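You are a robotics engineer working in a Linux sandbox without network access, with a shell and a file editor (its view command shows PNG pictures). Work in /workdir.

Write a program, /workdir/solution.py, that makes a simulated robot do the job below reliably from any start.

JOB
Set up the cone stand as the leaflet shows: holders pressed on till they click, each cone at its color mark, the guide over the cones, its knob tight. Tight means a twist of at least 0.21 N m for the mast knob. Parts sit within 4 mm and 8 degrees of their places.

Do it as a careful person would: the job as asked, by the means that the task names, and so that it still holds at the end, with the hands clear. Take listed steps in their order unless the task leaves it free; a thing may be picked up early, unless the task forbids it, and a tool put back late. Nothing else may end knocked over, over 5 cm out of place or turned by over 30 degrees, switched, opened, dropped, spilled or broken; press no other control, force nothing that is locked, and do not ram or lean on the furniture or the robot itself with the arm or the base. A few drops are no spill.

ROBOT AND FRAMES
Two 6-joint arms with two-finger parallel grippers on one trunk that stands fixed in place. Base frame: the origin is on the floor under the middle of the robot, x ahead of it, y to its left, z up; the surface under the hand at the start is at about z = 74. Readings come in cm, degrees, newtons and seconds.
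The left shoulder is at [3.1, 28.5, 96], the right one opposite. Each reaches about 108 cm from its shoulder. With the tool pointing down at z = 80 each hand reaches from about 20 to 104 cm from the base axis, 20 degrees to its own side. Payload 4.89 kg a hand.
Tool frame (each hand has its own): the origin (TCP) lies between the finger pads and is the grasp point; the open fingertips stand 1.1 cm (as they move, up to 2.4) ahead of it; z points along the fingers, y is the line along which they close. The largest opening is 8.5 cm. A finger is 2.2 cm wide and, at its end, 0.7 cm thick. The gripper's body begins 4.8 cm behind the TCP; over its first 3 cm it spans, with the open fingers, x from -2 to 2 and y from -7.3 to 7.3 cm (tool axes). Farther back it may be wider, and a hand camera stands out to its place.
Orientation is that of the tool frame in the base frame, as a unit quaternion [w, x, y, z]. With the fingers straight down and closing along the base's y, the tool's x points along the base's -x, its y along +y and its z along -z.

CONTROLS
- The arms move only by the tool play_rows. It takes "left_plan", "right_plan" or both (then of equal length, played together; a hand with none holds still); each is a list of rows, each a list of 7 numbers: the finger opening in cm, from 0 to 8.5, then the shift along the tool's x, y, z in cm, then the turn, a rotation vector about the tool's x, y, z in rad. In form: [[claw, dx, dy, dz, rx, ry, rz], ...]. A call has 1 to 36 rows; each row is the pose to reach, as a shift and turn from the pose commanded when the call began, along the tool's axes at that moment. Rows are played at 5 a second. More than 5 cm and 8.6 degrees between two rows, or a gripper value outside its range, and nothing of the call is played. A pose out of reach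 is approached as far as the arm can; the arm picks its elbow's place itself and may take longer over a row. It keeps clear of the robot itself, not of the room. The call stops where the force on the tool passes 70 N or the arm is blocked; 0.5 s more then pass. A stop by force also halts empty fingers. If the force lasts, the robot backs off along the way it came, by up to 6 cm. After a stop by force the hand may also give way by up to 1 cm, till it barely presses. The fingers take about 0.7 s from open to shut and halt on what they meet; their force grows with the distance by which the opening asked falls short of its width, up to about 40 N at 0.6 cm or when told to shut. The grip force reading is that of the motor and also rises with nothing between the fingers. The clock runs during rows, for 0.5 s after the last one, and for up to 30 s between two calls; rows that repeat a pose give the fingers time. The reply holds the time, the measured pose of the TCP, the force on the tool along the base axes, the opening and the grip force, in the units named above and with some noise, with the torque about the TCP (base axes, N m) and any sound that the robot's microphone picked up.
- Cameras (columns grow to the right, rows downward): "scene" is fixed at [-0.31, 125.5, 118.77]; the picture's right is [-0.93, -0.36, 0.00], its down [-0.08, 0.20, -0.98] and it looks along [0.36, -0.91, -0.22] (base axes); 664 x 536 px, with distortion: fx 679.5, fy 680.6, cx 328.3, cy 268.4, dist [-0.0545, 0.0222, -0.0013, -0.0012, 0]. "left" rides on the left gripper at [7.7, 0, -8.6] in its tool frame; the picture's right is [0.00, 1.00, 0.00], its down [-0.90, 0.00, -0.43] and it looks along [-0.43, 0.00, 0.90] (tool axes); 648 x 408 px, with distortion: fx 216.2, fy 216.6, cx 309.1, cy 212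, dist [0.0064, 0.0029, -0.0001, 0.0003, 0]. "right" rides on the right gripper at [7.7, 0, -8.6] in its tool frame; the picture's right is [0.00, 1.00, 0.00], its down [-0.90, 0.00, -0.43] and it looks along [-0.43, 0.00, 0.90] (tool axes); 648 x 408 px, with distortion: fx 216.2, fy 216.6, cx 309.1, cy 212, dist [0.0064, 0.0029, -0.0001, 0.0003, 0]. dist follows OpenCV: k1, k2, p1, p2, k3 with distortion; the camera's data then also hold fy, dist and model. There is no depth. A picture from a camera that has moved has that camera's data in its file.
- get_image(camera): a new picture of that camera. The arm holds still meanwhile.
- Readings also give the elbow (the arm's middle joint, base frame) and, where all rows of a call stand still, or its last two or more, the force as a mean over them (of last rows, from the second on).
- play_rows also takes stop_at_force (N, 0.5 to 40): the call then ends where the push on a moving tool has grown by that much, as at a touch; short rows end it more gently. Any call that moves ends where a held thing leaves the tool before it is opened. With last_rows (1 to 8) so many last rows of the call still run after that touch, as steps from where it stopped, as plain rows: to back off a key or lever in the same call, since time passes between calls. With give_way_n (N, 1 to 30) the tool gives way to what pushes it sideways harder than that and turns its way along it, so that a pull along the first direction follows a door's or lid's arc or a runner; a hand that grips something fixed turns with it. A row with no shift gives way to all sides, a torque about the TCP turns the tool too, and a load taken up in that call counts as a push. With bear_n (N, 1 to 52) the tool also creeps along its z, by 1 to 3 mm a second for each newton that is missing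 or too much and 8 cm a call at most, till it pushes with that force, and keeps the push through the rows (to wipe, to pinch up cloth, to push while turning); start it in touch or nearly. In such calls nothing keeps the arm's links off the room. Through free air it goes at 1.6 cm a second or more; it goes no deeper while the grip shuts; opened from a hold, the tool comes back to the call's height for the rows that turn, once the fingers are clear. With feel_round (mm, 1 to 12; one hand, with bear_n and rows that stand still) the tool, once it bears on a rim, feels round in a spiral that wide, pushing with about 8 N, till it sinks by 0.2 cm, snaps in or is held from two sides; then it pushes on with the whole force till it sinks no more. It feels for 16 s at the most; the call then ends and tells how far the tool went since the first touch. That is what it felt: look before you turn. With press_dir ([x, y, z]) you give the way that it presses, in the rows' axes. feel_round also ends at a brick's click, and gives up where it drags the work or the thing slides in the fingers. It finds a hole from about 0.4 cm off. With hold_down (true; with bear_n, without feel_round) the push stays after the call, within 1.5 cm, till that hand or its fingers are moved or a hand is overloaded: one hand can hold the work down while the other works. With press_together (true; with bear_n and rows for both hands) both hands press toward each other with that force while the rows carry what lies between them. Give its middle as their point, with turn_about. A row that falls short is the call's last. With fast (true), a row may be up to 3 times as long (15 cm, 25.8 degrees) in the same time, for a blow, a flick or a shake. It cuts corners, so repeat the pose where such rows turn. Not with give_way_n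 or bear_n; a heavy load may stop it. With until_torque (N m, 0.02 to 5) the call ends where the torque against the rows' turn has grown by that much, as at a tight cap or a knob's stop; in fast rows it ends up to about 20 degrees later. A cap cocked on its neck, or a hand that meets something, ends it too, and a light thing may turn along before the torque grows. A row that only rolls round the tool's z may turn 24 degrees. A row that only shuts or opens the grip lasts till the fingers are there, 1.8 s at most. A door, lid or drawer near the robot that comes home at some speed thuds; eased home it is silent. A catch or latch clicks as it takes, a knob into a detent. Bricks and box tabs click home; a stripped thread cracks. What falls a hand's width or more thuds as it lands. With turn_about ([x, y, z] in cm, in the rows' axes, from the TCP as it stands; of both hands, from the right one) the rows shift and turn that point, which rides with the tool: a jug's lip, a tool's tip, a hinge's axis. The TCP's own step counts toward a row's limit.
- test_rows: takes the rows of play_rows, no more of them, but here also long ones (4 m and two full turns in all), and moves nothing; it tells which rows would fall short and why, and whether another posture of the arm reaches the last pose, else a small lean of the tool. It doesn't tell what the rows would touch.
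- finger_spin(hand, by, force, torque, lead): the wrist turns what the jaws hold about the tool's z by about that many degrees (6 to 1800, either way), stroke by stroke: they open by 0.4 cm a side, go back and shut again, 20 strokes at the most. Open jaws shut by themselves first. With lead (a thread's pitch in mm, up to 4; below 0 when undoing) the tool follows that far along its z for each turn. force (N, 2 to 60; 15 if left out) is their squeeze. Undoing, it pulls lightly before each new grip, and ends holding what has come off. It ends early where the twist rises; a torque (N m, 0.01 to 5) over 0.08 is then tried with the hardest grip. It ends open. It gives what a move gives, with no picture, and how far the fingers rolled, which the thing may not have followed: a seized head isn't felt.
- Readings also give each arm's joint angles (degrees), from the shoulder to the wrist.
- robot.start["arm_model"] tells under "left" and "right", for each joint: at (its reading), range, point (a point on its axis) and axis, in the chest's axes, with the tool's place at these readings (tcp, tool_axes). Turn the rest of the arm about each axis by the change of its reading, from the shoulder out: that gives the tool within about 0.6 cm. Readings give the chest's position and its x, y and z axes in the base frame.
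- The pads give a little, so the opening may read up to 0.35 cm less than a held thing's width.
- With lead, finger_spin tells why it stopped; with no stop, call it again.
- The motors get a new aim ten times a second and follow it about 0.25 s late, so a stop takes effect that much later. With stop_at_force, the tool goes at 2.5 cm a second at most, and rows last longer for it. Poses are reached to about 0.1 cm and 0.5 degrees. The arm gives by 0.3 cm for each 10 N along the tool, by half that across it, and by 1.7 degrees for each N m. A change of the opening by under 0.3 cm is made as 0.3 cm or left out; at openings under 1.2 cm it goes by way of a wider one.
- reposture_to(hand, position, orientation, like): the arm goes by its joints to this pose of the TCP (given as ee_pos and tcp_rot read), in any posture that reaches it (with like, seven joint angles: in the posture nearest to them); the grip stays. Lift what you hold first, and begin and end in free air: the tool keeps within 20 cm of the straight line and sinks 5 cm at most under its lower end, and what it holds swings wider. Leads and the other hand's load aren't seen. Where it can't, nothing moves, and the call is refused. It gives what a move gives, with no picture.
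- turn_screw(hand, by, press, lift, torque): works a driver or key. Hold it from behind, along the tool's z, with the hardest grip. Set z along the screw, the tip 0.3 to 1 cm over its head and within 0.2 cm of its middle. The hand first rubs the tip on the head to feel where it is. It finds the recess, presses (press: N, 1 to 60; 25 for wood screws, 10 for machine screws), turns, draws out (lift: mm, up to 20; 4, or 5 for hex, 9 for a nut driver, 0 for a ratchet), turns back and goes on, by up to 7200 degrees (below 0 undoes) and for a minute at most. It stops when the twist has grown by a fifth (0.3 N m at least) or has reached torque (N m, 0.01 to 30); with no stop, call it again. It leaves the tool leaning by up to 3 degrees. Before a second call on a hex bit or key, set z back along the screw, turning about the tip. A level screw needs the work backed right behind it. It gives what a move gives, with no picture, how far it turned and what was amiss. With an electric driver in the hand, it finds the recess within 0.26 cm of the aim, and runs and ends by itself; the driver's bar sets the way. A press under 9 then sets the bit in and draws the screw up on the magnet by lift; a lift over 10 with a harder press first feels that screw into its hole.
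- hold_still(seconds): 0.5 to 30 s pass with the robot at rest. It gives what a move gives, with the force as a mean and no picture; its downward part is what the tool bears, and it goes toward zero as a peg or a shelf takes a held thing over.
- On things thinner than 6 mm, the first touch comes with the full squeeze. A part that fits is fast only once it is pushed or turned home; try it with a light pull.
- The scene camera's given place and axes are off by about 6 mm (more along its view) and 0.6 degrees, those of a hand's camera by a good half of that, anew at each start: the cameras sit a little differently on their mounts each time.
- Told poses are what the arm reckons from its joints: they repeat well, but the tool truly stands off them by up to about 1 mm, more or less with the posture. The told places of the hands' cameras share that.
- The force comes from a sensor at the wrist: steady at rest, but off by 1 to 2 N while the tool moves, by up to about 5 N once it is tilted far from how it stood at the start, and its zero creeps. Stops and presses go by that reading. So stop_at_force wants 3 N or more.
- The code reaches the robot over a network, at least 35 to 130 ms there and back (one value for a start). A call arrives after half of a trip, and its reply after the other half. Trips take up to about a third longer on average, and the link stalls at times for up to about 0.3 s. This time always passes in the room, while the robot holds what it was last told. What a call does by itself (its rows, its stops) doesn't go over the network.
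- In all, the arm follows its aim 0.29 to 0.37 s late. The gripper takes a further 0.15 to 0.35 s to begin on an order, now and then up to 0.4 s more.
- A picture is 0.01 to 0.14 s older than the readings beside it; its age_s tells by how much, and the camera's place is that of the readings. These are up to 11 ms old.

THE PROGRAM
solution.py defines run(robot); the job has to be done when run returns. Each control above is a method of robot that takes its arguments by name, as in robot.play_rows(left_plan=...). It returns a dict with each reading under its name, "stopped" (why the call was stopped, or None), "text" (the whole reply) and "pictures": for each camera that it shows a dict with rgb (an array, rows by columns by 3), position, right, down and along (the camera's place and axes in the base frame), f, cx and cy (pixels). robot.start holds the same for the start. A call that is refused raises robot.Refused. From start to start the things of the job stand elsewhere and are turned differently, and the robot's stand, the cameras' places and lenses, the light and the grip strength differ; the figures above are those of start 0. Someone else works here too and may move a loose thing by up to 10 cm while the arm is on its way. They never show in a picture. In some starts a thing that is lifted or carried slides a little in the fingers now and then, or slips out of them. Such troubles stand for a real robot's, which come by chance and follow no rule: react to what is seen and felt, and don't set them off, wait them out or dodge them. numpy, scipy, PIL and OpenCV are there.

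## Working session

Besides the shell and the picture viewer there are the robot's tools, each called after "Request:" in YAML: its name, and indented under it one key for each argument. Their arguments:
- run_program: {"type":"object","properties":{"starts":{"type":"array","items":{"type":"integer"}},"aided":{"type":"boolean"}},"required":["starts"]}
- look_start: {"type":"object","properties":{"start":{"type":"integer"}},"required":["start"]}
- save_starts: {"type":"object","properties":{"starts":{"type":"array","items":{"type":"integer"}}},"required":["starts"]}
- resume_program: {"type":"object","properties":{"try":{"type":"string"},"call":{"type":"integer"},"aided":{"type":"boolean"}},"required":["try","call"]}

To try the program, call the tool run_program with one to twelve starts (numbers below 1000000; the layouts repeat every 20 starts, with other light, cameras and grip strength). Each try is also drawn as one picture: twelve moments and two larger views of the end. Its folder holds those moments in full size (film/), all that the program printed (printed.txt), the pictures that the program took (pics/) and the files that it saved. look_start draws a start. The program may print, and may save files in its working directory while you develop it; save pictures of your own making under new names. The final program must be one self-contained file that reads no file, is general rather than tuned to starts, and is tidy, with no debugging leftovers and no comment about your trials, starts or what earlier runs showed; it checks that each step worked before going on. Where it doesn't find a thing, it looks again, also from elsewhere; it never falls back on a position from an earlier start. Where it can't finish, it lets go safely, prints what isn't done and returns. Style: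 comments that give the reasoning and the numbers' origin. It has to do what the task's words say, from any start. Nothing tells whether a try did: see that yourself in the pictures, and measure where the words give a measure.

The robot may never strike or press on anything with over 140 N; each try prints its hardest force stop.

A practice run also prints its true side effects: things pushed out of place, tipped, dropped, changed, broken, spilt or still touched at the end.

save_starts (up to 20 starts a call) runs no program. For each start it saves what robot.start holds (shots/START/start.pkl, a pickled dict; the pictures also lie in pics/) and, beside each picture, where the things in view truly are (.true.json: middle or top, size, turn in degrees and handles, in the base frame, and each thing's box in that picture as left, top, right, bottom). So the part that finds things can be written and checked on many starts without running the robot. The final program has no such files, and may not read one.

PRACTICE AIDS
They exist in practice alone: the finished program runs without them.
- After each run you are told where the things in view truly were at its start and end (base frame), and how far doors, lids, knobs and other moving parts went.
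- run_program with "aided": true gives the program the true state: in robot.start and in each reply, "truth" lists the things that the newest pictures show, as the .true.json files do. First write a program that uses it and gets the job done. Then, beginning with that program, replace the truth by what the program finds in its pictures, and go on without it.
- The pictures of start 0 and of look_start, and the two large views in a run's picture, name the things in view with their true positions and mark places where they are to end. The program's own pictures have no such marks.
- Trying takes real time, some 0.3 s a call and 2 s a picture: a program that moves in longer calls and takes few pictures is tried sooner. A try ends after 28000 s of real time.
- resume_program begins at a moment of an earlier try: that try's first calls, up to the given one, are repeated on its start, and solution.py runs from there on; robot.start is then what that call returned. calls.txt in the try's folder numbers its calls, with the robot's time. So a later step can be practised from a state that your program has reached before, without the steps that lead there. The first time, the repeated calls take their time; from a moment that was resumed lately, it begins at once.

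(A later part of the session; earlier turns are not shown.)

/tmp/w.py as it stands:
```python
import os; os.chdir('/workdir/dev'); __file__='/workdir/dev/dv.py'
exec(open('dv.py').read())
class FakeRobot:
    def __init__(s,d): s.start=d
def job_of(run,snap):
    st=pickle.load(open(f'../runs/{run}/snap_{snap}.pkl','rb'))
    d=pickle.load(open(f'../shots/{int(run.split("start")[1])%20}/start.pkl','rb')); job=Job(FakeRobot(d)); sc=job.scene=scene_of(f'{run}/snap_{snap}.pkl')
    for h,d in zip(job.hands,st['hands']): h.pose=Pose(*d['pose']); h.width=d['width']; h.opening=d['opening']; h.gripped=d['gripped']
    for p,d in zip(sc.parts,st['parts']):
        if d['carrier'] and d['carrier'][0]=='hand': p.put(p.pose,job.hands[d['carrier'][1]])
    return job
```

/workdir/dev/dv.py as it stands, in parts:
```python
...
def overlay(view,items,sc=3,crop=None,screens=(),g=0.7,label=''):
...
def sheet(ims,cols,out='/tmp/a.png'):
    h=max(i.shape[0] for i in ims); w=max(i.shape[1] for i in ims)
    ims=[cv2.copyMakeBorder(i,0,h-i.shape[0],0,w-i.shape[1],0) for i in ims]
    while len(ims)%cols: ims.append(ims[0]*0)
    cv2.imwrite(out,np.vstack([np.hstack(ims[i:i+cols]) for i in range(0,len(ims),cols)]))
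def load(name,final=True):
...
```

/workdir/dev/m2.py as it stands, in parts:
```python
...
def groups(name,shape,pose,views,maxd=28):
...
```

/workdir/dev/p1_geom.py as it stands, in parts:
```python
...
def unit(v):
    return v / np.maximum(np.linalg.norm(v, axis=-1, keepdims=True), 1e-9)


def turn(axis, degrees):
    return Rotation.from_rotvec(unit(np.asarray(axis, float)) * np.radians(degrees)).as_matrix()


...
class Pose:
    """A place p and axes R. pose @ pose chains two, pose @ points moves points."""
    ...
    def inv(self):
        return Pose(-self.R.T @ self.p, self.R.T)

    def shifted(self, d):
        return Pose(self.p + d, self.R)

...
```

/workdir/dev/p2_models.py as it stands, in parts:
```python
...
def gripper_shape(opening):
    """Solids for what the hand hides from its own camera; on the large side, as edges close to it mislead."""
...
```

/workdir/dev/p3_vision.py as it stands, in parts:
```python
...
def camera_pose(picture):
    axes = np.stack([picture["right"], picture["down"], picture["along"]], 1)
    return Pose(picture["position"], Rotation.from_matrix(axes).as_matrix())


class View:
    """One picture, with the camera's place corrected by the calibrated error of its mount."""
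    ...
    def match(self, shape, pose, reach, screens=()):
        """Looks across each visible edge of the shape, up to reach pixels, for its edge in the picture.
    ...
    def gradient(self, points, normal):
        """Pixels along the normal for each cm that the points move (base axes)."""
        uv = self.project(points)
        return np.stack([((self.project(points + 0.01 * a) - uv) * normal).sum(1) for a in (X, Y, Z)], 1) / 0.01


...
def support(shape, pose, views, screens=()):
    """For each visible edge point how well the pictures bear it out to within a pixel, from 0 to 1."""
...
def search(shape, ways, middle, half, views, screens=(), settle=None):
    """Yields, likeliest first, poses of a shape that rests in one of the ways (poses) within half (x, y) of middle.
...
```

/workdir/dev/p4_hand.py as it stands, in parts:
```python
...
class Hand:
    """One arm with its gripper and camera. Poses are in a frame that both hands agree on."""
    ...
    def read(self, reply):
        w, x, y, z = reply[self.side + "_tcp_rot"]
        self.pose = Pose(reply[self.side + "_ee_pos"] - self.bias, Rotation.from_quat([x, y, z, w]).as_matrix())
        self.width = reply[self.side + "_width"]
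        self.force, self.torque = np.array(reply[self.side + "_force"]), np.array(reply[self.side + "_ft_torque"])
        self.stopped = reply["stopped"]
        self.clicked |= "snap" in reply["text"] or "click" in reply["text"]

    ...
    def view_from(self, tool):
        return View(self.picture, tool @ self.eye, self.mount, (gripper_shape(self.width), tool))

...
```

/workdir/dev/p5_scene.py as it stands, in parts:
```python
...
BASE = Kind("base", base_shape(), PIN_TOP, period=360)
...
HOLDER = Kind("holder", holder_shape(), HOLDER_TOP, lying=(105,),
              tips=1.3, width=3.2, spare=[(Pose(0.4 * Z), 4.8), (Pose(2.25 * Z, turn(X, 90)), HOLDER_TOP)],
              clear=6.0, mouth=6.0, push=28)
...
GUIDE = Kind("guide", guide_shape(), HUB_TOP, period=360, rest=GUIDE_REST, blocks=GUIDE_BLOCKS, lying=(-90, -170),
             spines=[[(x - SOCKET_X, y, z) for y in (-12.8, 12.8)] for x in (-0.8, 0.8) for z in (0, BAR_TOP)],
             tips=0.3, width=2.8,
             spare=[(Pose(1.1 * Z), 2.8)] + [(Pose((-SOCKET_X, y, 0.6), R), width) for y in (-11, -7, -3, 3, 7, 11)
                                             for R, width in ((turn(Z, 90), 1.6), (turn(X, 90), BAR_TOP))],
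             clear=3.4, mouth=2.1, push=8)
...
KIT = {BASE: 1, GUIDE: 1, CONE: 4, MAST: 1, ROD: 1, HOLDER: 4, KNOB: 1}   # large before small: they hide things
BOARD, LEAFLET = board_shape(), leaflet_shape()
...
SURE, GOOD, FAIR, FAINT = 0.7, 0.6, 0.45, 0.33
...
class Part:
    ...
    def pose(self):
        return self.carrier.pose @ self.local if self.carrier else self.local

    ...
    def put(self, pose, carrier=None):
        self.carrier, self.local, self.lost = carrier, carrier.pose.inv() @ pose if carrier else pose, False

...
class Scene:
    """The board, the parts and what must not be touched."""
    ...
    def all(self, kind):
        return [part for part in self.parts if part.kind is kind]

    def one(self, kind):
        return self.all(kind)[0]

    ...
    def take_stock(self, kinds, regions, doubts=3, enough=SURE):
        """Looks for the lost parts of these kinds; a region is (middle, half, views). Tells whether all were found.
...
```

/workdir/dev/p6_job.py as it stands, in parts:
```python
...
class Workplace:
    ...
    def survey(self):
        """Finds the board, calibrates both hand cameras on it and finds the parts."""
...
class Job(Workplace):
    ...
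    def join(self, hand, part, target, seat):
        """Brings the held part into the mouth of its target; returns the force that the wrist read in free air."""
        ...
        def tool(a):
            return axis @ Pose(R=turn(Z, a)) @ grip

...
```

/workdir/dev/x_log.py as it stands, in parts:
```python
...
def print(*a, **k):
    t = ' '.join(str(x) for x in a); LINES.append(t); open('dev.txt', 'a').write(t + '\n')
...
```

```bash
cd /workdir; sed -n 200,290p dev/p2_models.py; cat runs/051_start201/pics/075_right.json; ls -d runs/04[6-9]_* runs/051* | tr '\n' ' '
```

```text
    s.barrel(1.72, FLANGE_TOP, 1.38, HOLDER_TOP - 0.3)
    s.barrel(1.38, HOLDER_TOP - 0.3, 1.15, HOLDER_TOP, None)
    s.circle(1.15, HOLDER_TOP)
    s.circle(0.3, HOLDER_TOP, DARK)
    if standing:
        s.circle(2.42, FLANGE_TOP, BRIGHT)
    else:
        s.circle(2.39, 0)
        s.circle(0.38, 0, DARK)
    return s


def cone_shape():
    s = Shape(0.3)
    s.barrel(2.25, 0, 2.2, 1.1, None)
    s.barrel(2.9, 1.1, 2.05, 9.8)
    s.barrel(1.25, 9.8, 1.15, CONE_TOP, None)
    s.circle(2.82, 1.25)
    s.circle(1.16, CONE_TOP)
    s.circle(0.81, CONE_TOP, DARK)
    s.circle(1.28, 10.5)
    return s


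def mast_shape():
    s = Shape(0.3)
    s.prism(square(1.78), 0, MAST_TOP, foot=EITHER, uprights=EITHER)
    s.outline(square(1.22), MAST_TOP, DARK)
    return s


def rod_shape():
    s = Shape(0.25)
    s.prism(square(2.6), COLLAR_TOP - 0.2, COLLAR_TOP, foot=EITHER)
    s.prism(square(1.18), 0, ROD_SHOULDER, foot=EITHER, uprights=EITHER)
    s.barrel(0.28, ROD_SHOULDER, 0.28, ROD_TOP)
    return s


def guide_shape():
    """A hub, an arm and a bar with four eyes, all flush at the foot."""
    s = Shape(0.3)
    s.prism(square(2.78), 0, HUB_TOP, uprights=EITHER)
    s.outline(square(2.7), 0)   # drawn in a little, so that it shows only when the guide lies on its back
    s.solid(rectangle(-SOCKET_X, -1.39, -0.7, 0.7), 0, BAR_TOP)
    for z in (0, HUB_TOP):
        s.outline(square(1.25), z, DARK)
    for side, z in itertools.product((1, -1), (0, BAR_TOP)):
        s.line((0.8 - SOCKET_X, 0.66 * side, z), (-1.4, 0.66 * side, z), Y * side)
    s.spacing = 0.5
    s.prism(rectangle(-SOCKET_X - 0.8, -SOCKET_X + 0.8, -12.8, 12.8), 0, BAR_TOP, BRIGHT, BRIGHT)
    for y, z in itertools.product(PIN_Y, (0, BAR_TOP)):
        s.circle(0.33, z, DARK, (-SOCKET_X, y))
    return s


def knob_shape():
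    s = Shape(0.2)
    s.barrel(1.44, 0, 1.48, KNOB_TOP - 0.3, DARK)
    s.barrel(1.48, KNOB_TOP - 0.3, 1.2, KNOB_TOP, None)
    s.circle(1.42, 0.08, DARK)
    s.circle(1.2, KNOB_TOP)
    return s


def block_shape(z0, z1, *outlines):
    s = Shape()
    for corners in outlines:
        s.solid(corners, z0, z1)
    return s


def fingertip(opening):
    """How far the fingertips stand ahead of the TCP: they swing on 5.7 cm links, from 1.1 (open) to 2.4."""
    return 2.4 - 5.715 + np.sqrt(5.715 ** 2 - (opening / 2 - 0.6) ** 2)


@lru_cache(8)
def gripper_shape(opening):
    """Solids for what the hand hides from its own camera; on the large side, as edges close to it mislead."""
    s, tip, w = Shape(), fingertip(opening), opening / 2
    for side in (1, -1):
        s.solid(rectangle(-1.2, 1.2, *sorted((side * (w - 0.12), side * (w + 1.0)))), tip - 3.9, tip + 0.1)
        s.solid(rectangle(-0.9, 0.9, *sorted((side * (w + 0.5), side * (w + 1.7)))), tip - 4.0, tip - 1.8)
        s.solid(rectangle(-1.5, 1.5, *sorted((side * (w + 0.3), side * (w + 3.4)))), -9.0, tip - 4.0)
        s.solid(rectangle(-2.1, 2.1, *sorted((side * (w + 0.1), side * (w + 1.8)))), -9.0, tip - 3.7)
    s.solid(rectangle(-2.1, 2.1, -w - 0.5, w + 0.5), -9.0, -5.3)
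    s.solid(rectangle(-3.2, 3.2, -4.0, 4.0), -12.0, -6.3)
    return s


{"position": [45.58, -15.12, 108.5], "right": [-0.001, 1.0, -0.0027], "down": [0.9035, 0.002, 0.4285], "along": [0.4285, -0.0019, -0.9035], "f": 216.2, "cx": 309.1, "cy": 212.0, "fy": 216.6, "dist": [0.0064, 0.0029, -0.0001, 0.0003, 0], "model": "radial", "age_s": 0.043}runs/046_start100 runs/046_start101 runs/046_start102 runs/046_start103 runs/046_start104 runs/046_start105 runs/046_start106 runs/046_start107 runs/046_start108 runs/046_start109 runs/046_start110 runs/046_start111 runs/047_start101 runs/047_start106 runs/048_start112 runs/048_start113 runs/048_start114 runs/048_start115 runs/048_start116 runs/048_start117 runs/048_start118 runs/048_start119 runs/048_start121 runs/048_start126 runs/048_start127 runs/048_start130 runs/049_start118 runs/049_start138 runs/049_start141 runs/049_start143 runs/049_start152 runs/049_start158 runs/051_start200 runs/051_start201 runs/051_start202 runs/051_start203 runs/051_start204 runs/051_start205 runs/051_start206 runs/051_start207 runs/051_start208 runs/051_start209 runs/051_start216 runs/051_start218 
```

```bash
mkdir -p /tmp/sv; cd /workdir/dev; cat > rp.py <<'EOF'
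# offline replay of a recorded run's pictures
exec(open('/tmp/w.py').read())
import io, contextlib
def pics_of(run):
    fs=sorted(glob.glob(f'/workdir/runs/{run}/pics/*.json'),key=lambda f:int(os.path.basename(f).split('_')[0]))
    return [f for f in fs if not os.path.basename(f).startswith('000') and 'true' not in f and 'scene' not in f]
def pic(f):
    p=json.load(open(f)); p['rgb']=cv2.imread(f[:-5]+'.png')[:,:,::-1]; return p
class Stop(Exception): pass
def survey_of(run):
    n=int(run.split('start')[1]); d=pickle.load(open(f'/workdir/shots/{n}/start.pkl','rb'))
    job=Job(FakeRobot(d)); files=pics_of(run); got={}
    def play(self,tools,**k): self.pose=tools[-1]; self.stopped=None
    def look(self):
        f=files.pop(0); assert self.side in f,(f,self.side)
        self.picture=pic(f); self.pose=(camera_pose(self.picture)@self.eye.inv()).shifted(-self.bias)
        v=self.view_from(self.pose); v.file=f; v.tool=self.pose; v.no=int(os.path.basename(f).split('_')[0]); return v
    Hand.play,Hand.look=play,look
    ts=Scene.take_stock
    def stock(self,kinds,regions,*a,**k):
        if kinds is KIT: got['r']=regions; raise Stop
        return ts(self,kinds,regions,*a,**k)
    Scene.take_stock=stock
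    try: job.survey()
    except Stop: pass
    Scene.take_stock=ts; sc=job.scene; pp=lambda p:(p.p,p.R)
    st=dict(board=pp(sc.board),leaflet=sc.room[-1][0] is LEAFLET and pp(sc.room[-1][1]),base=pp(sc.one(BASE).pose),guide=pp(sc.one(GUIDE).pose),
        regions=[(m,h,[(v.file,pp(v.told),pp(v.told.inv()@v.camera),pp(v.tool)) for v in vs]) for m,h,vs in got['r']],
        hands=[(pp(h.eye),pp(h.mount),h.bias) for h in job.hands],rest=files)
    pickle.dump(st,open(f'/tmp/sv/{run}.pkl','wb'))
def view_of(f,told,mount,tool,width=8.5):
    v=View(pic(f),Pose(*told),Pose(*mount),(gripper_shape(width),Pose(*tool))); v.no=int(os.path.basename(f).split('_')[0]); v.tag=''; return v
def later_view(run,no,width=8.5):
    st=pickle.load(open(f'/tmp/sv/{run}.pkl','rb')); f=[f for f in st['rest'] if int(os.path.basename(f).split('_')[0])==no][0]
    eye,mount,bias=st['hands'][int('right' in f)]; told=camera_pose(json.load(open(f))).shifted(-bias); tool=told@Pose(*eye).inv()
    return view_of(f,(told.p,told.R),mount,(tool.p,tool.R),width)
def cached(run):
    st=pickle.load(open(f'/tmp/sv/{run}.pkl','rb')); sc=Scene(Pose(*st['board']))
    if st['leaflet']: sc.room[-1]=LEAFLET,Pose(*st['leaflet'])
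    sc.one(BASE).put(Pose(*st['base'])); sc.one(GUIDE).put(Pose(*st['guide'])); sc.blocks[GUIDE]=GUIDE.blocks,Pose(*st['guide'])
    return sc,[(m,h,[view_of(*v) for v in vs]) for m,h,vs in st['regions']]
RUNS='051_start201 051_start206 051_start207 051_start216 051_start218 046_start101 046_start106 046_start107 048_start116 048_start118 048_start121 048_start126 048_start127 049_start141 049_start138 049_start158'.split()
TRUE={1:(61.9,-41.1,76.9),6:(63.7,-47.4,76.8),7:(66.5,-31.8,76.9),16:(54.0,-23.1,76.8),18:(54.8,-8.1,75.5)}
EOF
cat > /tmp/t.py <<'EOF'
exec(open('/workdir/dev/rp.py').read())
for run in RUNS[int(sys.argv[1])::2]:
    t=time.time()
    try:
        with contextlib.redirect_stdout(io.StringIO()): survey_of(run)
        print(run,'ok',round(time.time()-t))
    except Exception as e: print(run,repr(e))
EOF
export OMP_NUM_THREADS=1 OPENBLAS_NUM_THREADS=1; python3 /tmp/t.py 0 & python3 /tmp/t.py 1; wait
```

```text
051_start201 ok 13
051_start207 ok 11
051_start218 ok 13
046_start106 ok 12
048_start116 ok 11
048_start121 ok 11
048_start127 ok 12
049_start138 ok 12
051_start206 ok 12
051_start216 ok 11
046_start101 AssertionError(('/workdir/runs/046_start101/pics/049_right.json', 'left'))
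046_start107 ok 12
048_start118 ok 12
048_start126 ok 11
049_start141 ok 11
049_start158 ok 13
```

```bash
cd /workdir/dev; sed -i 's/ 046_start101//' rp.py; cat > /tmp/t.py <<'EOF'
exec(open('/workdir/dev/rp.py').read())
for run in [r for r in RUNS if int(r.split('start')[1])%20!=18][int(sys.argv[1])::2]:
    sc,regions=cached(run); true=np.array(TRUE[int(run.split('start')[1])%20]); cands=[]
    ver=Scene.verify
    def verify(self,kind,guesses,views,count,but=None):
        r=ver(self,kind,guesses,views,count,but)
        if kind is HOLDER: cands.extend((s,p.p,p.R,[k for k,g in enumerate(regions) if g[2] is views][0],count) for s,p in r)
        return r
    Scene.verify=verify; t=time.time()
    with contextlib.redirect_stdout(io.StringIO()): sc.take_stock(KIT,regions,enough=GOOD)
    Scene.verify=ver
    ok=any(np.linalg.norm(p.middle-true)<1 for p in sc.all(HOLDER) if not p.lost)
    pickle.dump((cands,[(p.kind.name,p.pose.p,p.pose.R,p.lost) for p in sc.parts]),open(f'/tmp/sv/{run}.cand','wb'))
    s=f'{run} {ok} {time.time()-t:.0f}s\n'
    for c in sorted(cands,key=lambda c:-c[0])[3:9]:
        P=Pose(c[1],c[2]); m=P@(0,0,2.25); s+=f'    {c[0]:.2f} {np.round(m,1)} tilt {P.tilt:.0f} reg {c[3]} n{c[4]} {"TRUE" if np.linalg.norm(m-true)<1 else ""}\n'
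    print(s,end='',flush=True)
EOF
export OMP_NUM_THREADS=1 OPENBLAS_NUM_THREADS=1; python3 /tmp/t.py 0 > /tmp/o0 & python3 /tmp/t.py 1 > /tmp/o1; wait; cat /tmp/o0 /tmp/o1
```

```text
Still running in the background as job /tmp/bash_jobs.1000/d65dae446484 (pid 13650).
```

```bash
cat /tmp/o0 /tmp/o1
```

```text
051_start201 True 129s
    0.68 [ 61.7 -41.1  77. ] tilt 22 reg 1 n13 TRUE
    0.55 [ 35.5 -50.6  75.4] tilt 103 reg 1 n9 
    0.52 [ 35.5 -49.1  75.5] tilt 102 reg 1 n9 
    0.50 [ 35.5 -35.3  75.6] tilt 102 reg 1 n9 
    0.45 [78.   0.5 80.5] tilt 43 reg 1 n13 
    0.43 [ 61.6 -40.8  77. ] tilt 10 reg 1 n11 TRUE
051_start207 True 121s
    0.73 [ 66.5 -31.7  76.9] tilt 20 reg 1 n13 TRUE
    0.65 [ 50.8 -38.5  75.9] tilt 104 reg 1 n9 
    0.62 [ 50.7 -21.4  75.8] tilt 104 reg 1 n9 
    0.62 [ 50.8 -22.6  76. ] tilt 104 reg 1 n9 
    0.62 [ 50.8 -19.2  76. ] tilt 104 reg 1 n9 
    0.61 [50.7  5.  75.6] tilt 104 reg 1 n9 
046_start106 False 124s
    0.69 [48.7 18.7 74.8] tilt 74 reg 0 n13 
    0.68 [ 63.7 -47.2  76.8] tilt 18 reg 1 n13 TRUE
    0.64 [ 50.8 -54.2  75.9] tilt 104 reg 1 n9 
    0.63 [ 48.7 -30.9  74.4] tilt 74 reg 1 n13 
    0.63 [ 94.4 -14.3  77.4] tilt 45 reg 1 n13 
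    0.60 [ 48.9 -33.7  74.9] tilt 75 reg 1 n13 
048_start116 False 134s
    0.74 [ 69.8 -32.1  77.2] tilt 0 reg 1 n11 
    0.72 [ 48.2 -11.1  74.6] tilt 74 reg 1 n13 
    0.67 [ 61.4 -31.6  77.2] tilt 0 reg 1 n11 
    0.66 [ 48.5 -24.5  75.2] tilt 74 reg 1 n13 
    0.65 [ 54.  -23.2  76.8] tilt 17 reg 1 n13 TRUE
    0.56 [ 48.3 -20.8  74.6] tilt 74 reg 1 n13 
051_start206 True 117s
    0.62 [ 63.7 -47.4  76.9] tilt 18 reg 1 n13 TRUE
    0.60 [50.8 44.7 76.1] tilt 104 reg 0 n9 
    0.59 [48.9 38.7 74.7] tilt 75 reg 0 n13 
    0.58 [48.8 36.3 74.6] tilt 74 reg 0 n13 
    0.58 [48.8 40.2 74.5] tilt 75 reg 0 n13 
    0.57 [ 50.7 -38.2  75.7] tilt 104 reg 1 n9 
051_start216 True 124s
    0.71 [ 53.9 -23.   76.7] tilt 17 reg 1 n13 TRUE
    0.64 [ 50.6 -45.8  75.8] tilt 103 reg 1 n9 
    0.58 [50.7 -3.9 75.8] tilt 103 reg 1 n9 
    0.58 [ 50.7 -28.3  76. ] tilt 103 reg 1 n9 
    0.51 [94.8 16.2 79.2] tilt 44 reg 0 n13 
    0.46 [94.2 18.  78.6] tilt 85 reg 0 n13 
046_start107 True 118s
    0.66 [ 66.3 -31.8  76.8] tilt 19 reg 1 n13 TRUE
    0.47 [95.6  8.2 80.7] tilt 110 reg 0 n13 
    0.46 [95.3  8.5 77.4] tilt 103 reg 1 n9 
    0.43 [92.7 24.6 78. ] tilt 86 reg 0 n13 
    0.41 [95.1  7.9 80.8] tilt 112 reg 0 n9 
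    0.41 [94.  11.  80.2] tilt 58 reg 0 n13 
048_start121 True 140s
    0.65 [ 61.6 -41.1  76.9] tilt 22 reg 1 n13 TRUE
    0.61 [ 35.5 -45.9  75.8] tilt 103 reg 1 n9 
    0.60 [ 61.6 -41.1  77. ] tilt 18 reg 1 n11 TRUE
    0.57 [ 35.5 -14.4  75.7] tilt 103 reg 1 n9 
    0.56 [79.7 18.4 80.2] tilt 127 reg 0 n13 
    0.47 [80.  17.7 77.2] tilt 45 reg 0 n13 
```

```bash
sleep 100; cat /tmp/o0 /tmp/o1 | tail -n +1 | grep -A6 -E "126|127|141"; cd /workdir/dev; cat > /tmp/t.py <<'EOF'
exec(open('/workdir/dev/rp.py').read())
ims=[]
for run,ks in (('051_start207',(3,4)),('046_start106',(3,4,5,7)),('048_start116',(4,)),('051_start206',(4,))):
    sc,regions=cached(run); c,_=pickle.load(open(f'/tmp/sv/{run}.cand','rb')); c=sorted(c,key=lambda c:-c[0])
    for k in ks:
        P=Pose(c[k][1],c[k][2])
        for v in regions[c[k][3]][2]:
            n=len(v.match(HOLDER.shape,P,2)[0])
            ims.append(overlay(v,[(HOLDER.shape,P)],3,(210,170),label=f'{c[k][0]:.2f} t{P.tilt:.0f} n{n}'))
sheet(ims,6)
EOF
python3 /tmp/t.py
```

```text
048_start126 True 120s
    0.69 [ 63.5 -47.2  76.8] tilt 18 reg 1 n13 TRUE
    0.44 [ 94.8 -14.8  77.6] tilt 47 reg 1 n13 
    0.41 [ 63.6 -46.7  77.1] tilt 0 reg 1 n11 TRUE
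    0.41 [92.4 -4.3 79.8] tilt 49 reg 1 n13 
    0.40 [ 95.3 -20.7  78.3] tilt 107 reg 1 n9 
    0.39 [92.3 -2.6 79.4] tilt 88 reg 1 n13 
049_start141 True 32s
    0.60 [ 61.9 -41.1  76.9] tilt 20 reg 1 n11 TRUE
    0.37 [ 61.9 -40.6  77.1] tilt 0 reg 1 n11 TRUE
051_start206 True 117s
    0.62 [ 63.7 -47.4  76.9] tilt 18 reg 1 n13 TRUE
    0.60 [50.8 44.7 76.1] tilt 104 reg 0 n9 
    0.59 [48.9 38.7 74.7] tilt 75 reg 0 n13 
--
    0.56 [79.7 18.4 80.2] tilt 127 reg 0 n13 
    0.47 [80.  17.7 77.2] tilt 45 reg 0 n13 
048_start127 False 119s
    0.85 [ 76.6 -26.4  77.1] tilt 0 reg 1 n11 
    0.72 [48.7 32.5 74.6] tilt 73 reg 0 n13 
    0.71 [ 66.5 -31.8  76.9] tilt 20 reg 1 n13 TRUE
    0.66 [ 48.5 -16.3  74.3] tilt 74 reg 1 n13 
    0.63 [48.7 29.2 74.8] tilt 74 reg 0 n13 
    0.62 [48.7 30.4 74.6] tilt 74 reg 0 n13 
```

View /tmp/a.png

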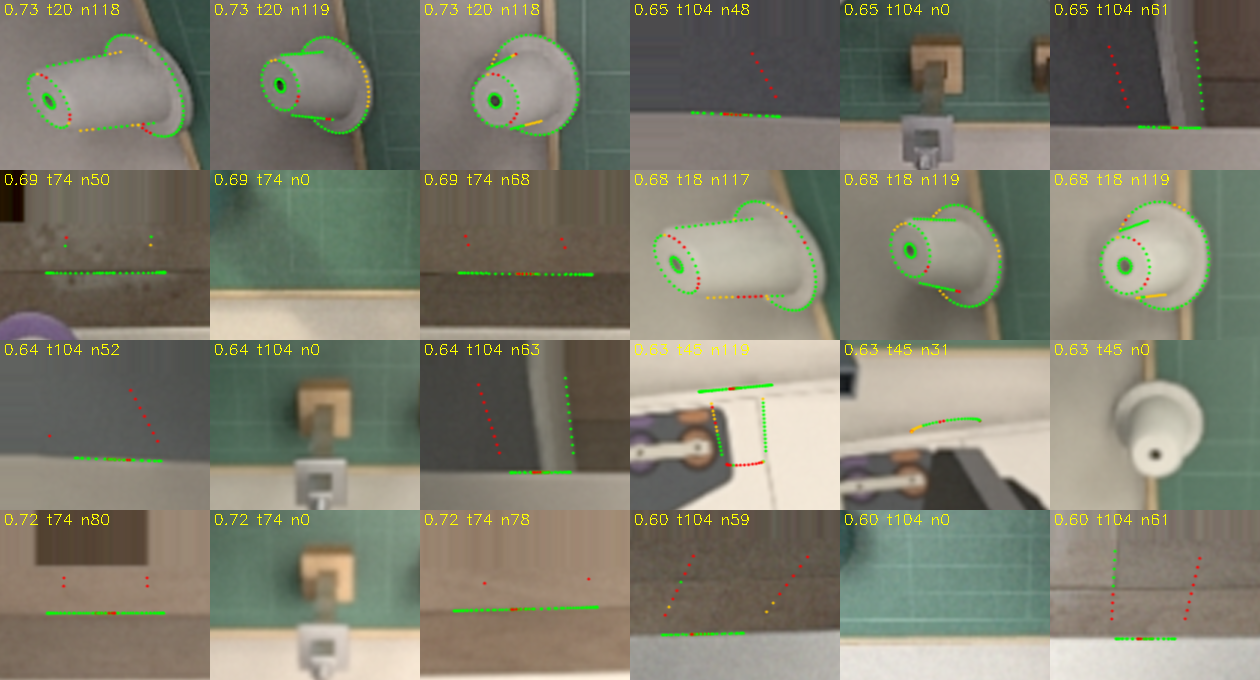

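```bash
cd /workdir/dev; cat > feat.py <<'EOF'
def feats(shape,pose,views,screens):
    hits,facing,lens,tot=support(shape,pose,views,screens),[],[],[]
    for view in views:
        edges,normal,_,_=view.match(shape,pose,1,screens)
        facing.append(unit(view.gradient(edges[:,:3],normal))); tot.append(len(edges)/len(view.edges(shape,pose)))
    w=(np.vstack(facing)@np.transpose([turn(Z,a)@X for a in range(0,180,15)]))**2
    old=((hits@w+3*hits.mean())/(w.sum(0)+3)).min()
    return dict(ag=hits.sum()/max(len(hits),25),old=old,w10=((hits@w)/(w.sum(0)+10)).min(),n=(hits@w).min(),rel=(hits@w).min()/max((hits@w).max(),1e-6),shown=sum(tot))
def fs(f): return ' '.join(f'{k} {v:.2f}' for k,v in f.items())
EOF
cat > /tmp/t.py <<'EOF'
exec(open('/workdir/dev/rp.py').read()); exec(open('feat.py').read())
T,F=[],[]
for run in [r for r in RUNS if int(r.split('start')[1])%20!=18]:
    sc,regions=cached(run); c,parts=pickle.load(open(f'/tmp/sv/{run}.cand','rb')); true=np.array(TRUE[int(run.split('start')[1])%20])
    screens=[(KINDS[n].shape,Pose(p,R)) for n,p,R,l in parts if not l and Pose(p,R).tilt<3]
    for s,p,R,reg,n in c:
        P=Pose(p,R); d=np.linalg.norm(P@(0,0,2.25)-true)
        if P.tilt<3 or s<0.42: continue
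        f=feats(HOLDER.shape,P,regions[reg][2],screens)
        (T if d<1 else F).append((f,run,np.round(P@(0,0,2.25),1),round(P.tilt)))
for f,*r in T: print('T',fs(f),*r)
for f,*r in sorted(F,key=lambda x:-x[0]['w10'])[:14]: print('F',fs(f),*r)
print(len(F),{k:round(max(f[k] for f,*_ in F),2) for k in F[0][0]})
EOF
python3 /tmp/t.py; grep -l "truth" ../runs/0[345]*/dev.txt | wc -l
```

```text
T ag 0.49 old 0.47 w10 0.43 n 54.75 rel 0.54 shown 3.00 051_start201 [ 61.6 -40.8  77. ] 10
T ag 0.74 old 0.69 w10 0.65 n 91.12 rel 0.69 shown 3.00 051_start201 [ 61.7 -41.1  77. ] 22
T ag 0.68 old 0.62 w10 0.59 n 87.05 rel 0.68 shown 3.00 051_start206 [ 63.7 -47.4  76.9] 18
T ag 0.79 old 0.78 w10 0.74 n 95.49 rel 0.60 shown 3.00 051_start207 [ 66.5 -31.7  76.9] 20
T ag 0.77 old 0.72 w10 0.68 n 96.97 rel 0.82 shown 2.50 051_start216 [ 53.9 -23.   76.7] 17
T ag 0.74 old 0.72 w10 0.69 n 89.53 rel 0.60 shown 3.00 046_start106 [ 63.7 -47.2  76.8] 18
T ag 0.72 old 0.68 w10 0.65 n 91.40 rel 0.66 shown 3.00 046_start107 [ 66.3 -31.8  76.8] 19
T ag 0.71 old 0.69 w10 0.64 n 88.81 rel 0.82 shown 2.46 048_start116 [ 54.  -23.2  76.8] 17
T ag 0.66 old 0.60 w10 0.55 n 68.47 rel 0.53 shown 3.00 048_start121 [ 61.6 -41.1  77. ] 18
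T ag 0.71 old 0.70 w10 0.65 n 81.12 rel 0.61 shown 3.00 048_start121 [ 61.6 -41.1  76.9] 22
T ag 0.75 old 0.70 w10 0.67 n 91.85 rel 0.63 shown 3.00 048_start126 [ 63.5 -47.2  76.8] 18
T ag 0.51 old 0.48 w10 0.44 n 59.66 rel 0.53 shown 3.00 048_start127 [ 66.5 -31.5  76.8] 7
T ag 0.77 old 0.72 w10 0.68 n 97.19 rel 0.67 shown 3.00 048_start127 [ 66.5 -31.8  76.9] 20
T ag 0.66 old 0.62 w10 0.58 n 75.83 rel 0.62 shown 3.00 049_start141 [ 61.9 -41.1  76.9] 20
F ag 0.62 old 0.55 w10 0.47 n 33.68 rel 0.72 shown 1.85 048_start121 [79.7 18.4 80.2] 127
F ag 0.50 old 0.50 w10 0.43 n 23.58 rel 0.77 shown 1.41 046_start106 [88.6 38.7 89.1] 74
F ag 0.69 old 0.54 w10 0.42 n 19.09 rel 0.42 shown 1.30 046_start106 [ 94.4 -14.3  77.4] 45
F ag 0.48 old 0.45 w10 0.41 n 19.41 rel 0.35 shown 1.70 051_start216 [93.9 18.9 78.9] 109
F ag 0.52 old 0.51 w10 0.41 n 22.02 rel 0.44 shown 1.68 051_start216 [94.2 18.  78.6] 85
F ag 0.51 old 0.50 w10 0.40 n 20.00 rel 0.47 shown 1.87 051_start201 [78.   0.5 80.5] 43
F ag 0.55 old 0.50 w10 0.40 n 17.32 rel 0.54 shown 1.45 051_start207 [95.2  8.8 76.7] 100
F ag 0.48 old 0.47 w10 0.40 n 23.71 rel 0.80 shown 1.65 048_start127 [94.7  8.4 78.8] 61
F ag 0.54 old 0.50 w10 0.40 n 19.50 rel 0.25 shown 1.86 051_start207 [92.8 25.  78.3] 85
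F ag 0.50 old 0.47 w10 0.40 n 25.68 rel 0.74 shown 1.60 048_start126 [ 94.8 -14.8  77.6] 47
F ag 0.63 old 0.48 w10 0.40 n 24.38 rel 0.53 shown 1.49 051_start207 [93.  24.6 79.1] 45
F ag 0.52 old 0.48 w10 0.39 n 18.70 rel 0.26 shown 1.83 048_start127 [92.8 24.9 78.3] 85
F ag 0.58 old 0.48 w10 0.38 n 18.92 rel 0.49 shown 1.36 048_start116 [93.9 19.3 79.2] 44
F ag 0.49 old 0.44 w10 0.37 n 20.07 rel 0.66 shown 1.44 051_start207 [92.7 25.2 79.5] 152
73 {'ag': np.float64(0.82), 'old': np.float64(0.55), 'w10': np.float64(0.47), 'n': np.float64(33.68), 'rel': np.float64(0.8), 'shown': 2.53}
73
```

```bash
cd /workdir/dev; cat > /tmp/t.py <<'EOF'
exec(open('/workdir/dev/rp.py').read()); exec(open('feat.py').read())
import re
out=[]
for f in sorted(glob.glob('../runs/0[345]*/dev.txt')):
    run=f.split('/')[2]; L=open(f).read().split('\n'); vs=None
    for i,l in enumerate(L):
        m=re.match(r'   stock (holder|cone|knob) (\d) ([\d.]+) \[([^\]]*)\] (-?\d+) (-?\d+) \[.*\] (\d+)$',l)
        if not m: continue
        kind,doubt,sc_,p,yaw,tilt,no=m.groups(); no=int(no); p=np.array(p.split(),float)
        if no<20 and int(tilt)<3 and 'SNAP' not in ' '.join(L[:i]) and any('leaflet' in x for x in L[:i]): continue
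        t=[x for x in L[i+1:i+8] if x.startswith('   truth '+kind)]
        if not t: continue
        off=np.linalg.norm(np.array(re.search(r'off \[([^\]]*)\]',t[0]).group(1).split(),float))
        try:
            vs=vs or load(run,final=False)
        except Exception as e: print(run,repr(e)); break
        if no+1>=len(vs): continue
        c=[P for n,P,h in vs[no+1].parts if n==kind and np.linalg.norm(P.p-p)<1.9]
        if not c: continue
        P=c[0]; cnt=4 if vs[no].tag.startswith('look_at') else 3; views=vs[no-cnt+1:no+1]
        screens=[(KINDS[n].shape,Q) for n,Q,h in vs[no+1].parts if Q is not P]
        try: ft=feats(KINDS[kind].shape,P,views,screens)
        except Exception as e: continue
        out.append((off<1.2,kind,ft,run,no,doubt,sc_,tilt,cnt))
for o in sorted(out,key=lambda o:(o[0],o[1],o[2]['w10'])): print('T' if o[0] else 'F',o[1],fs(o[2]),*o[3:])
EOF
python3 /tmp/t.py 2>&1 | cut -c1-140 | tail -90
```

```text
T cone ag 0.87 old 0.85 w10 0.81 n 169.16 rel 0.83 shown 4.00 034_start17 89 0 0.87 0 4
T cone ag 0.90 old 0.88 w10 0.84 n 143.98 rel 0.70 shown 3.74 033_start3 60 0 0.9 0 4
T cone ag 0.94 old 0.93 w10 0.89 n 130.37 rel 0.55 shown 3.63 042_start63 73 0 0.94 0 4
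T cone ag 0.93 old 0.93 w10 0.89 n 195.29 rel 0.86 shown 4.00 036_start33 52 0 0.93 0 4
T holder ag 0.66 old 0.60 w10 0.57 n 81.81 rel 0.71 shown 3.00 049_start141 54 3 0.6 22 3
T holder ag 0.69 old 0.65 w10 0.61 n 85.14 rel 0.63 shown 3.00 047_start106 25 0 0.69 0 3
T holder ag 0.69 old 0.65 w10 0.61 n 79.16 rel 0.56 shown 3.67 047_start106 44 3 0.63 17 4
T holder ag 0.70 old 0.65 w10 0.62 n 84.80 rel 0.69 shown 3.00 038_start41 19 3 0.64 22 3
T holder ag 0.68 old 0.65 w10 0.62 n 79.06 rel 0.63 shown 3.00 047_start101 19 3 0.62 21 3
T holder ag 0.75 old 0.66 w10 0.62 n 113.28 rel 0.75 shown 3.00 036_start33 20 0 0.75 0 3
T holder ag 0.72 old 0.66 w10 0.63 n 118.46 rel 0.86 shown 3.00 036_start33 20 0 0.72 0 3
T holder ag 0.75 old 0.68 w10 0.65 n 96.84 rel 0.69 shown 3.00 036_start26 19 3 0.69 18 3
T holder ag 0.72 old 0.68 w10 0.65 n 97.27 rel 0.71 shown 3.00 036_start33 20 0 0.72 0 3
T holder ag 0.71 old 0.70 w10 0.65 n 91.68 rel 0.76 shown 2.68 038_start48 41 3 0.65 21 3
T holder ag 0.71 old 0.69 w10 0.65 n 81.05 rel 0.61 shown 3.00 032_start21 19 0 0.65 20 3
T holder ag 0.71 old 0.69 w10 0.65 n 90.71 rel 0.64 shown 3.00 036_start27 19 3 0.65 20 3
T holder ag 0.75 old 0.69 w10 0.66 n 138.94 rel 0.79 shown 4.00 043_start64 45 0 0.75 0 4
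T holder ag 0.73 old 0.71 w10 0.67 n 91.16 rel 0.82 shown 2.48 035_start16 19 3 0.67 16 3
T holder ag 0.73 old 0.70 w10 0.67 n 136.09 rel 0.79 shown 4.00 035_start16 43 3 0.67 16 4
T holder ag 0.74 old 0.70 w10 0.67 n 145.70 rel 0.87 shown 4.00 038_start41 45 0 0.74 0 4
T holder ag 0.74 old 0.71 w10 0.68 n 92.49 rel 0.62 shown 3.00 038_start46 19 3 0.68 18 3
T holder ag 0.73 old 0.71 w10 0.68 n 90.40 rel 0.62 shown 3.00 037_start27 19 3 0.67 20 3
T holder ag 0.76 old 0.73 w10 0.68 n 87.77 rel 0.58 shown 3.00 036_start29 26 0 0.76 0 3
T holder ag 0.79 old 0.74 w10 0.69 n 111.01 rel 0.89 shown 2.66 031_start36 19 2 0.73 17 3
T holder ag 0.75 old 0.73 w10 0.69 n 87.34 rel 0.63 shown 3.00 042_start61 19 3 0.69 23 3
T holder ag 0.79 old 0.75 w10 0.70 n 101.87 rel 0.89 shown 2.43 042_start56 19 2 0.73 17 3
T holder ag 0.77 old 0.73 w10 0.70 n 121.40 rel 0.79 shown 3.00 047_start106 25 0 0.77 0 3
T holder ag 0.78 old 0.74 w10 0.70 n 158.24 rel 0.96 shown 4.00 038_start42 39 0 0.78 0 4
T holder ag 0.77 old 0.75 w10 0.70 n 110.98 rel 0.71 shown 4.00 034_start9 27 3 0.52 105 4
T holder ag 0.79 old 0.74 w10 0.70 n 122.16 rel 0.74 shown 3.00 036_start29 26 0 0.79 0 3
T holder ag 0.79 old 0.77 w10 0.71 n 93.26 rel 0.74 shown 3.00 037_start31 45 3 0.64 105 3
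T holder ag 0.79 old 0.74 w10 0.71 n 134.46 rel 0.74 shown 3.88 043_start65 27 0 0.79 0 4
T holder ag 0.77 old 0.75 w10 0.71 n 151.54 rel 0.81 shown 4.00 038_start48 51 0 0.77 0 4
T holder ag 0.79 old 0.75 w10 0.72 n 159.96 rel 0.89 shown 4.00 035_start16 27 0 0.79 0 4
T holder ag 0.79 old 0.76 w10 0.73 n 159.13 rel 0.90 shown 4.00 049_start138 43 0 0.79 0 4
T holder ag 0.81 old 0.79 w10 0.73 n 87.08 rel 0.76 shown 3.00 037_start31 70 3 0.69 105 3
T holder ag 0.81 old 0.77 w10 0.73 n 159.68 rel 0.87 shown 4.00 042_start58 43 0 0.81 0 4
T holder ag 0.80 old 0.77 w10 0.74 n 154.00 rel 0.86 shown 4.00 035_start9 40 0 0.8 0 4
T holder ag 0.81 old 0.77 w10 0.74 n 152.87 rel 0.81 shown 4.00 035_start18 25 0 0.81 0 4
T holder ag 0.81 old 0.79 w10 0.75 n 130.94 rel 0.88 shown 3.00 047_start106 25 0 0.81 0 3
T holder ag 0.81 old 0.79 w10 0.75 n 154.17 rel 0.88 shown 4.00 033_start17 27 0 0.81 0 4
T holder ag 0.82 old 0.79 w10 0.75 n 148.94 rel 0.80 shown 3.89 043_start70 45 0 0.82 0 4
T holder ag 0.80 old 0.80 w10 0.76 n 148.51 rel 0.80 shown 4.00 035_start15 45 0 0.8 0 4
T holder ag 0.84 old 0.79 w10 0.76 n 153.63 rel 0.78 shown 4.00 037_start31 91 0 0.84 0 4
T holder ag 0.83 old 0.80 w10 0.76 n 132.14 rel 0.63 shown 3.85 034_start17 27 0 0.83 0 4
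T holder ag 0.83 old 0.81 w10 0.76 n 131.63 rel 0.81 shown 3.00 036_start29 26 0 0.83 0 3
T holder ag 0.83 old 0.80 w10 0.76 n 154.02 rel 0.80 shown 4.00 038_start51 25 0 0.83 0 4
T holder ag 0.81 old 0.80 w10 0.76 n 155.03 rel 0.85 shown 3.96 033_start9 39 0 0.81 0 4
T holder ag 0.82 old 0.81 w10 0.76 n 137.29 rel 0.66 shown 4.00 042_start58 51 0 0.82 0 4
T holder ag 0.84 old 0.81 w10 0.76 n 131.71 rel 0.82 shown 3.00 036_start33 20 0 0.84 0 3
T holder ag 0.83 old 0.81 w10 0.77 n 125.33 rel 0.72 shown 3.00 036_start29 26 0 0.83 0 3
T holder ag 0.83 old 0.80 w10 0.77 n 148.15 rel 0.68 shown 4.00 037_start27 31 0 0.83 0 4
T holder ag 0.83 old 0.80 w10 0.77 n 143.65 rel 0.72 shown 3.91 035_start9 32 0 0.83 0 4
T holder ag 0.82 old 0.81 w10 0.78 n 156.16 rel 0.83 shown 4.00 035_start18 33 0 0.82 0 4
T holder ag 0.84 old 0.84 w10 0.78 n 116.34 rel 0.54 shown 4.00 043_start73 27 1 0.78 104 4
T holder ag 0.84 old 0.82 w10 0.79 n 135.56 rel 0.57 shown 4.00 038_start43 25 0 0.84 0 4
T holder ag 0.86 old 0.83 w10 0.79 n 165.39 rel 0.82 shown 3.96 043_start71 39 0 0.86 0 4
T holder ag 0.85 old 0.83 w10 0.80 n 150.45 rel 0.73 shown 4.00 032_start38 26 0 0.85 0 4
T holder ag 0.86 old 0.84 w10 0.80 n 161.41 rel 0.79 shown 4.00 043_start68 33 0 0.86 0 4
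T holder ag 0.87 old 0.85 w10 0.81 n 160.09 rel 0.80 shown 4.00 036_start31 45 0 0.87 0 4
T holder ag 0.87 old 0.85 w10 0.82 n 170.10 rel 0.79 shown 4.00 038_start47 25 0 0.87 0 4
T holder ag 0.88 old 0.87 w10 0.83 n 176.74 rel 0.88 shown 4.00 033_start3 28 0 0.88 0 4
T holder ag 0.90 old 0.88 w10 0.84 n 170.81 rel 0.86 shown 4.00 033_start15 33 0 0.9 0 4
T holder ag 0.91 old 0.90 w10 0.85 n 160.62 rel 0.71 shown 4.00 043_start73 52 0 0.91 0 4
T knob ag 0.50 old 0.49 w10 0.42 n 28.09 rel 0.55 shown 4.00 043_start70 166 3 0.56 11 4
T knob ag 0.61 old 0.58 w10 0.51 n 47.55 rel 0.72 shown 2.90 049_start138 19 3 0.55 13 3
T knob ag 0.71 old 0.60 w10 0.52 n 39.65 rel 0.85 shown 2.81 043_start65 175 3 0.65 87 4
T knob ag 0.64 old 0.61 w10 0.55 n 49.24 rel 0.67 shown 4.00 043_start64 169 3 0.58 87 4
T knob ag 0.65 old 0.62 w10 0.55 n 54.17 rel 0.82 shown 2.91 049_start118 19 3 0.59 68 3
T knob ag 0.69 old 0.64 w10 0.57 n 55.96 rel 0.74 shown 2.94 032_start38 19 0 0.63 16 3
T knob ag 0.69 old 0.67 w10 0.61 n 72.58 rel 0.82 shown 4.00 036_start29 108 3 0.69 0 4
T knob ag 0.77 old 0.74 w10 0.68 n 80.55 rel 0.83 shown 3.84 049_start143 114 0 0.77 0 4
T knob ag 0.80 old 0.79 w10 0.72 n 79.13 rel 0.69 shown 4.00 035_start16 233 0 0.8 0 4
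T knob ag 0.83 old 0.83 w10 0.76 n 91.49 rel 0.82 shown 4.00 035_start9 195 0 0.83 0 4
T knob ag 0.86 old 0.84 w10 0.77 n 68.14 rel 0.74 shown 3.00 036_start33 20 0 0.86 0 3
T knob ag 0.84 old 0.83 w10 0.77 n 94.87 rel 0.90 shown 4.00 049_start141 161 0 0.84 0 4
T knob ag 0.85 old 0.84 w10 0.77 n 86.44 rel 0.70 shown 4.00 035_start15 180 0 0.85 0 4
T knob ag 0.86 old 0.84 w10 0.78 n 94.82 rel 0.85 shown 4.00 043_start68 175 0 0.86 0 4
T knob ag 0.86 old 0.85 w10 0.78 n 97.16 rel 0.87 shown 4.00 049_start152 112 0 0.86 0 4
T knob ag 0.88 old 0.87 w10 0.79 n 75.51 rel 0.84 shown 3.00 047_start106 25 0 0.88 0 3
T knob ag 0.89 old 0.89 w10 0.79 n 74.46 rel 0.78 shown 3.00 036_start29 26 0 0.89 0 3
T knob ag 0.88 old 0.86 w10 0.79 n 95.86 rel 0.80 shown 4.00 043_start65 212 0 0.88 0 4
T knob ag 0.88 old 0.86 w10 0.79 n 89.57 rel 0.76 shown 4.00 034_start17 211 0 0.88 0 4
T knob ag 0.87 old 0.86 w10 0.80 n 93.30 rel 0.81 shown 4.00 049_start141 171 0 0.87 0 4
T knob ag 0.88 old 0.87 w10 0.81 n 93.39 rel 0.81 shown 4.00 034_start9 235 0 0.88 0 4
T knob ag 0.88 old 0.87 w10 0.81 n 96.22 rel 0.83 shown 4.00 033_start3 157 0 0.88 0 4
T knob ag 0.90 old 0.89 w10 0.81 n 97.33 rel 0.79 shown 4.00 036_start35 101 0 0.9 0 4
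T knob ag 0.90 old 0.89 w10 0.83 n 97.24 rel 0.85 shown 4.00 031_start36 104 0 0.9 0 4
T knob ag 0.91 old 0.90 w10 0.83 n 90.93 rel 0.73 shown 4.00 038_start47 119 0 0.91 0 4
T knob ag 0.93 old 0.92 w10 0.85 n 99.05 rel 0.86 shown 4.00 036_start35 112 0 0.93 0 4
```

```bash
cd /workdir/dev; python3 /tmp/t.py 2>&1 | cut -c1-140 > /tmp/o2; grep -v "^T" /tmp/o2; grep "^T cone" /tmp/o2 | head -14; grep "^T" /tmp/o2 | sort -k14,14n | head -5
```

```text
049_start158 IndexError('list index out of range')
F holder ag 0.84 old 0.26 w10 0.01 n 0.18 rel 0.00 shown 1.35 047_start106 25 2 0.78 74 3
F holder ag 0.74 old 0.51 w10 0.31 n 9.04 rel 0.17 shown 0.96 036_start31 39 3 0.68 104 3
F holder ag 0.70 old 0.57 w10 0.41 n 15.15 rel 0.24 shown 1.18 049_start141 19 3 0.64 103 3
T cone ag 0.65 old 0.33 w10 0.24 n 11.81 rel 0.09 shown 2.99 038_start48 81 3 0.59 95 4
T cone ag 0.64 old 0.61 w10 0.55 n 58.63 rel 0.44 shown 3.52 033_start9 67 3 0.58 96 4
T cone ag 0.68 old 0.59 w10 0.56 n 88.59 rel 0.49 shown 3.59 049_start141 84 3 0.68 0 4
T cone ag 0.74 old 0.67 w10 0.63 n 97.06 rel 0.48 shown 3.87 043_start65 73 0 0.74 0 4
T cone ag 0.88 old 0.75 w10 0.64 n 46.74 rel 0.26 shown 3.37 043_start68 83 1 0.82 94 4
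T cone ag 0.76 old 0.69 w10 0.66 n 144.07 rel 0.79 shown 4.00 042_start55 59 0 0.76 0 4
T cone ag 0.74 old 0.70 w10 0.67 n 129.31 rel 0.72 shown 3.93 035_start9 86 0 0.74 0 4
T cone ag 0.79 old 0.71 w10 0.67 n 135.45 rel 0.68 shown 4.00 033_start15 89 0 0.79 0 4
T cone ag 0.82 old 0.75 w10 0.71 n 136.79 rel 0.65 shown 3.92 033_start17 67 0 0.82 0 4
T cone ag 0.81 old 0.76 w10 0.72 n 152.01 rel 0.76 shown 4.00 043_start64 83 0 0.81 0 4
T cone ag 0.79 old 0.76 w10 0.73 n 109.69 rel 0.46 shown 4.00 033_start15 67 0 0.79 0 4
T cone ag 0.80 old 0.77 w10 0.73 n 109.02 rel 0.47 shown 3.98 043_start70 67 0 0.8 0 4
T cone ag 0.83 old 0.76 w10 0.73 n 158.62 rel 0.84 shown 4.00 034_start9 93 0 0.83 0 4
T cone ag 0.81 old 0.78 w10 0.74 n 122.60 rel 0.67 shown 3.43 035_start16 79 0 0.81 0 4
T holder ag 0.79 old 0.75 w10 0.70 n 101.87 rel 0.89 shown 2.43 042_start56 19 2 0.73 17 3
T holder ag 0.73 old 0.71 w10 0.67 n 91.16 rel 0.82 shown 2.48 035_start16 19 3 0.67 16 3
T holder ag 0.79 old 0.74 w10 0.69 n 111.01 rel 0.89 shown 2.66 031_start36 19 2 0.73 17 3
T holder ag 0.71 old 0.70 w10 0.65 n 91.68 rel 0.76 shown 2.68 038_start48 41 3 0.65 21 3
T knob ag 0.71 old 0.60 w10 0.52 n 39.65 rel 0.85 shown 2.81 043_start65 175 3 0.65 87 4
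```

```bash
cd /workdir/dev; sed -n 160,182p ../runs/051_start201/calls.txt; for k in 181 190 194 198 202 231 239 244 248 251; do python3 -c "
import json,numpy as np;d=json.load(open('../runs/051_start201/pics/${k}_left.json'));print($k,d['position'],d['right'])"; done; grep -h -B3 -A1 "fell short\|was refused" ../runs/04*/dev.txt ../runs/03[5-9]*/dev.txt | cut -c1-150 | head -60; python3 -c "
import pickle,numpy as np
np.set_printoptions(precision=2,suppress=True)
d=pickle.load(open('/workdir/shots/201/start.pkl','rb')); m=d['arm_model']['left']
for k,v in m.items(): print(k,v)"
```

```text
160 283.0 s get_image
161 284.2 s play_rows
162 286.0 s play_rows
163 287.2 s play_rows
164 287.3 s get_image
165 288.5 s play_rows
166 291.7 s play_rows
167 292.9 s play_rows
168 293.0 s get_image
169 296.0 s play_rows
170 297.2 s play_rows
171 297.3 s get_image
172 328.5 s play_rows
173 331.7 s play_rows
174 332.8 s play_rows
175 332.9 s get_image
176 334.9 s play_rows
177 336.1 s play_rows
178 336.3 s get_image
179 338.2 s play_rows
180 339.4 s play_rows
181 339.6 s get_image
182 341.5 s play_rows
181 [41.43, 54.26, 102.51] [0.9854, 0.1704, -0.0003]
190 [38.49, 60.58, 102.51] [0.9845, 0.1756, 0.0022]
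194 [32.26, 72.22, 102.57] [0.9846, 0.1748, 0.002]
198 [32.19, 40.37, 102.48] [-0.0022, 1.0, -0.0032]
202 [38.65, 32.73, 102.5] [-0.9843, 0.1766, 0.0024]
231 [41.39, 54.3, 102.48] [0.9851, 0.1717, -0.0052]
239 [38.52, 60.65, 102.45] [0.9843, 0.1765, 0.0033]
244 [32.26, 72.2, 102.52] [0.9844, 0.1757, -0.008]
248 [32.34, 40.28, 102.54] [-0.0008, 1.0, 0.0026]
251 [38.48, 32.77, 102.47] [-0.9845, 0.1755, -0.0071]
   press 32.0 left [0.339 0.043 1.741] [ 0.3 -0.5 31.5] False
Trouble with the rod: the rod doesn't go home.
SNAP free_hands  call 519 cpu 145
Trouble with the rod: the right hand fell short.
SNAP free_hands  call 522 cpu 145
--
   measure holder 0.82 moved [ 0.004  0.018 -0.009] top [61.507 -1.24  80.998] yaw -0.2 tilt 0.1 42
SNAP mount holder call 228 cpu 165
MOUNT holder [ 33.649 -50.395  76.388]
Trouble with the holder: the right hand fell short.
SNAP free_hands  call 238 cpu 165
--
   press 32.0 left [0.201 0.122 0.316] [ 2.4  2.4 31.6] False
Trouble with the rod: the rod doesn't go home.
SNAP free_hands  call 380 cpu 270
Trouble with the rod: the right hand fell short.
SNAP free_hands  call 383 cpu 270
at [19.17, 12.04, 0.0, 94.1, 106.14, 89.97, 19.2]
range [[-170.0, 170.0], [-95.0, 112.0], [0.0, 0.0], [2.0, 164.0], [-66.0, 273.0], [-170.0, 170.0], [-175.0, 175.0]]
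point [[6.0, 42.0, 0.0], [1.47, 28.96, 0.0], [1.47, 28.96, 0.0], [14.15, 38.43, 41.56], [49.71, 26.06, 30.66], [45.54, 14.07, 30.66], [54.99, 10.78, 20.66]]
axis [[0.0, 0.0, -1.0], [0.3283, 0.9446, 0.0], [0.0, 0.0, 0.0], [0.3283, 0.9446, 0.0], [-0.3283, -0.9446, 0.0], [0.9446, -0.3283, 0.0], [0.0002, 0.0005, 1.0]]
slides [False, False, False, False, False, False, False]
tcp [54.98, 10.77, 6.46]
tool_axes [[-1.0, -0.0006, 0.0002], [-0.0006, 1.0, -0.0005], [-0.0002, -0.0005, -1.0]]
```

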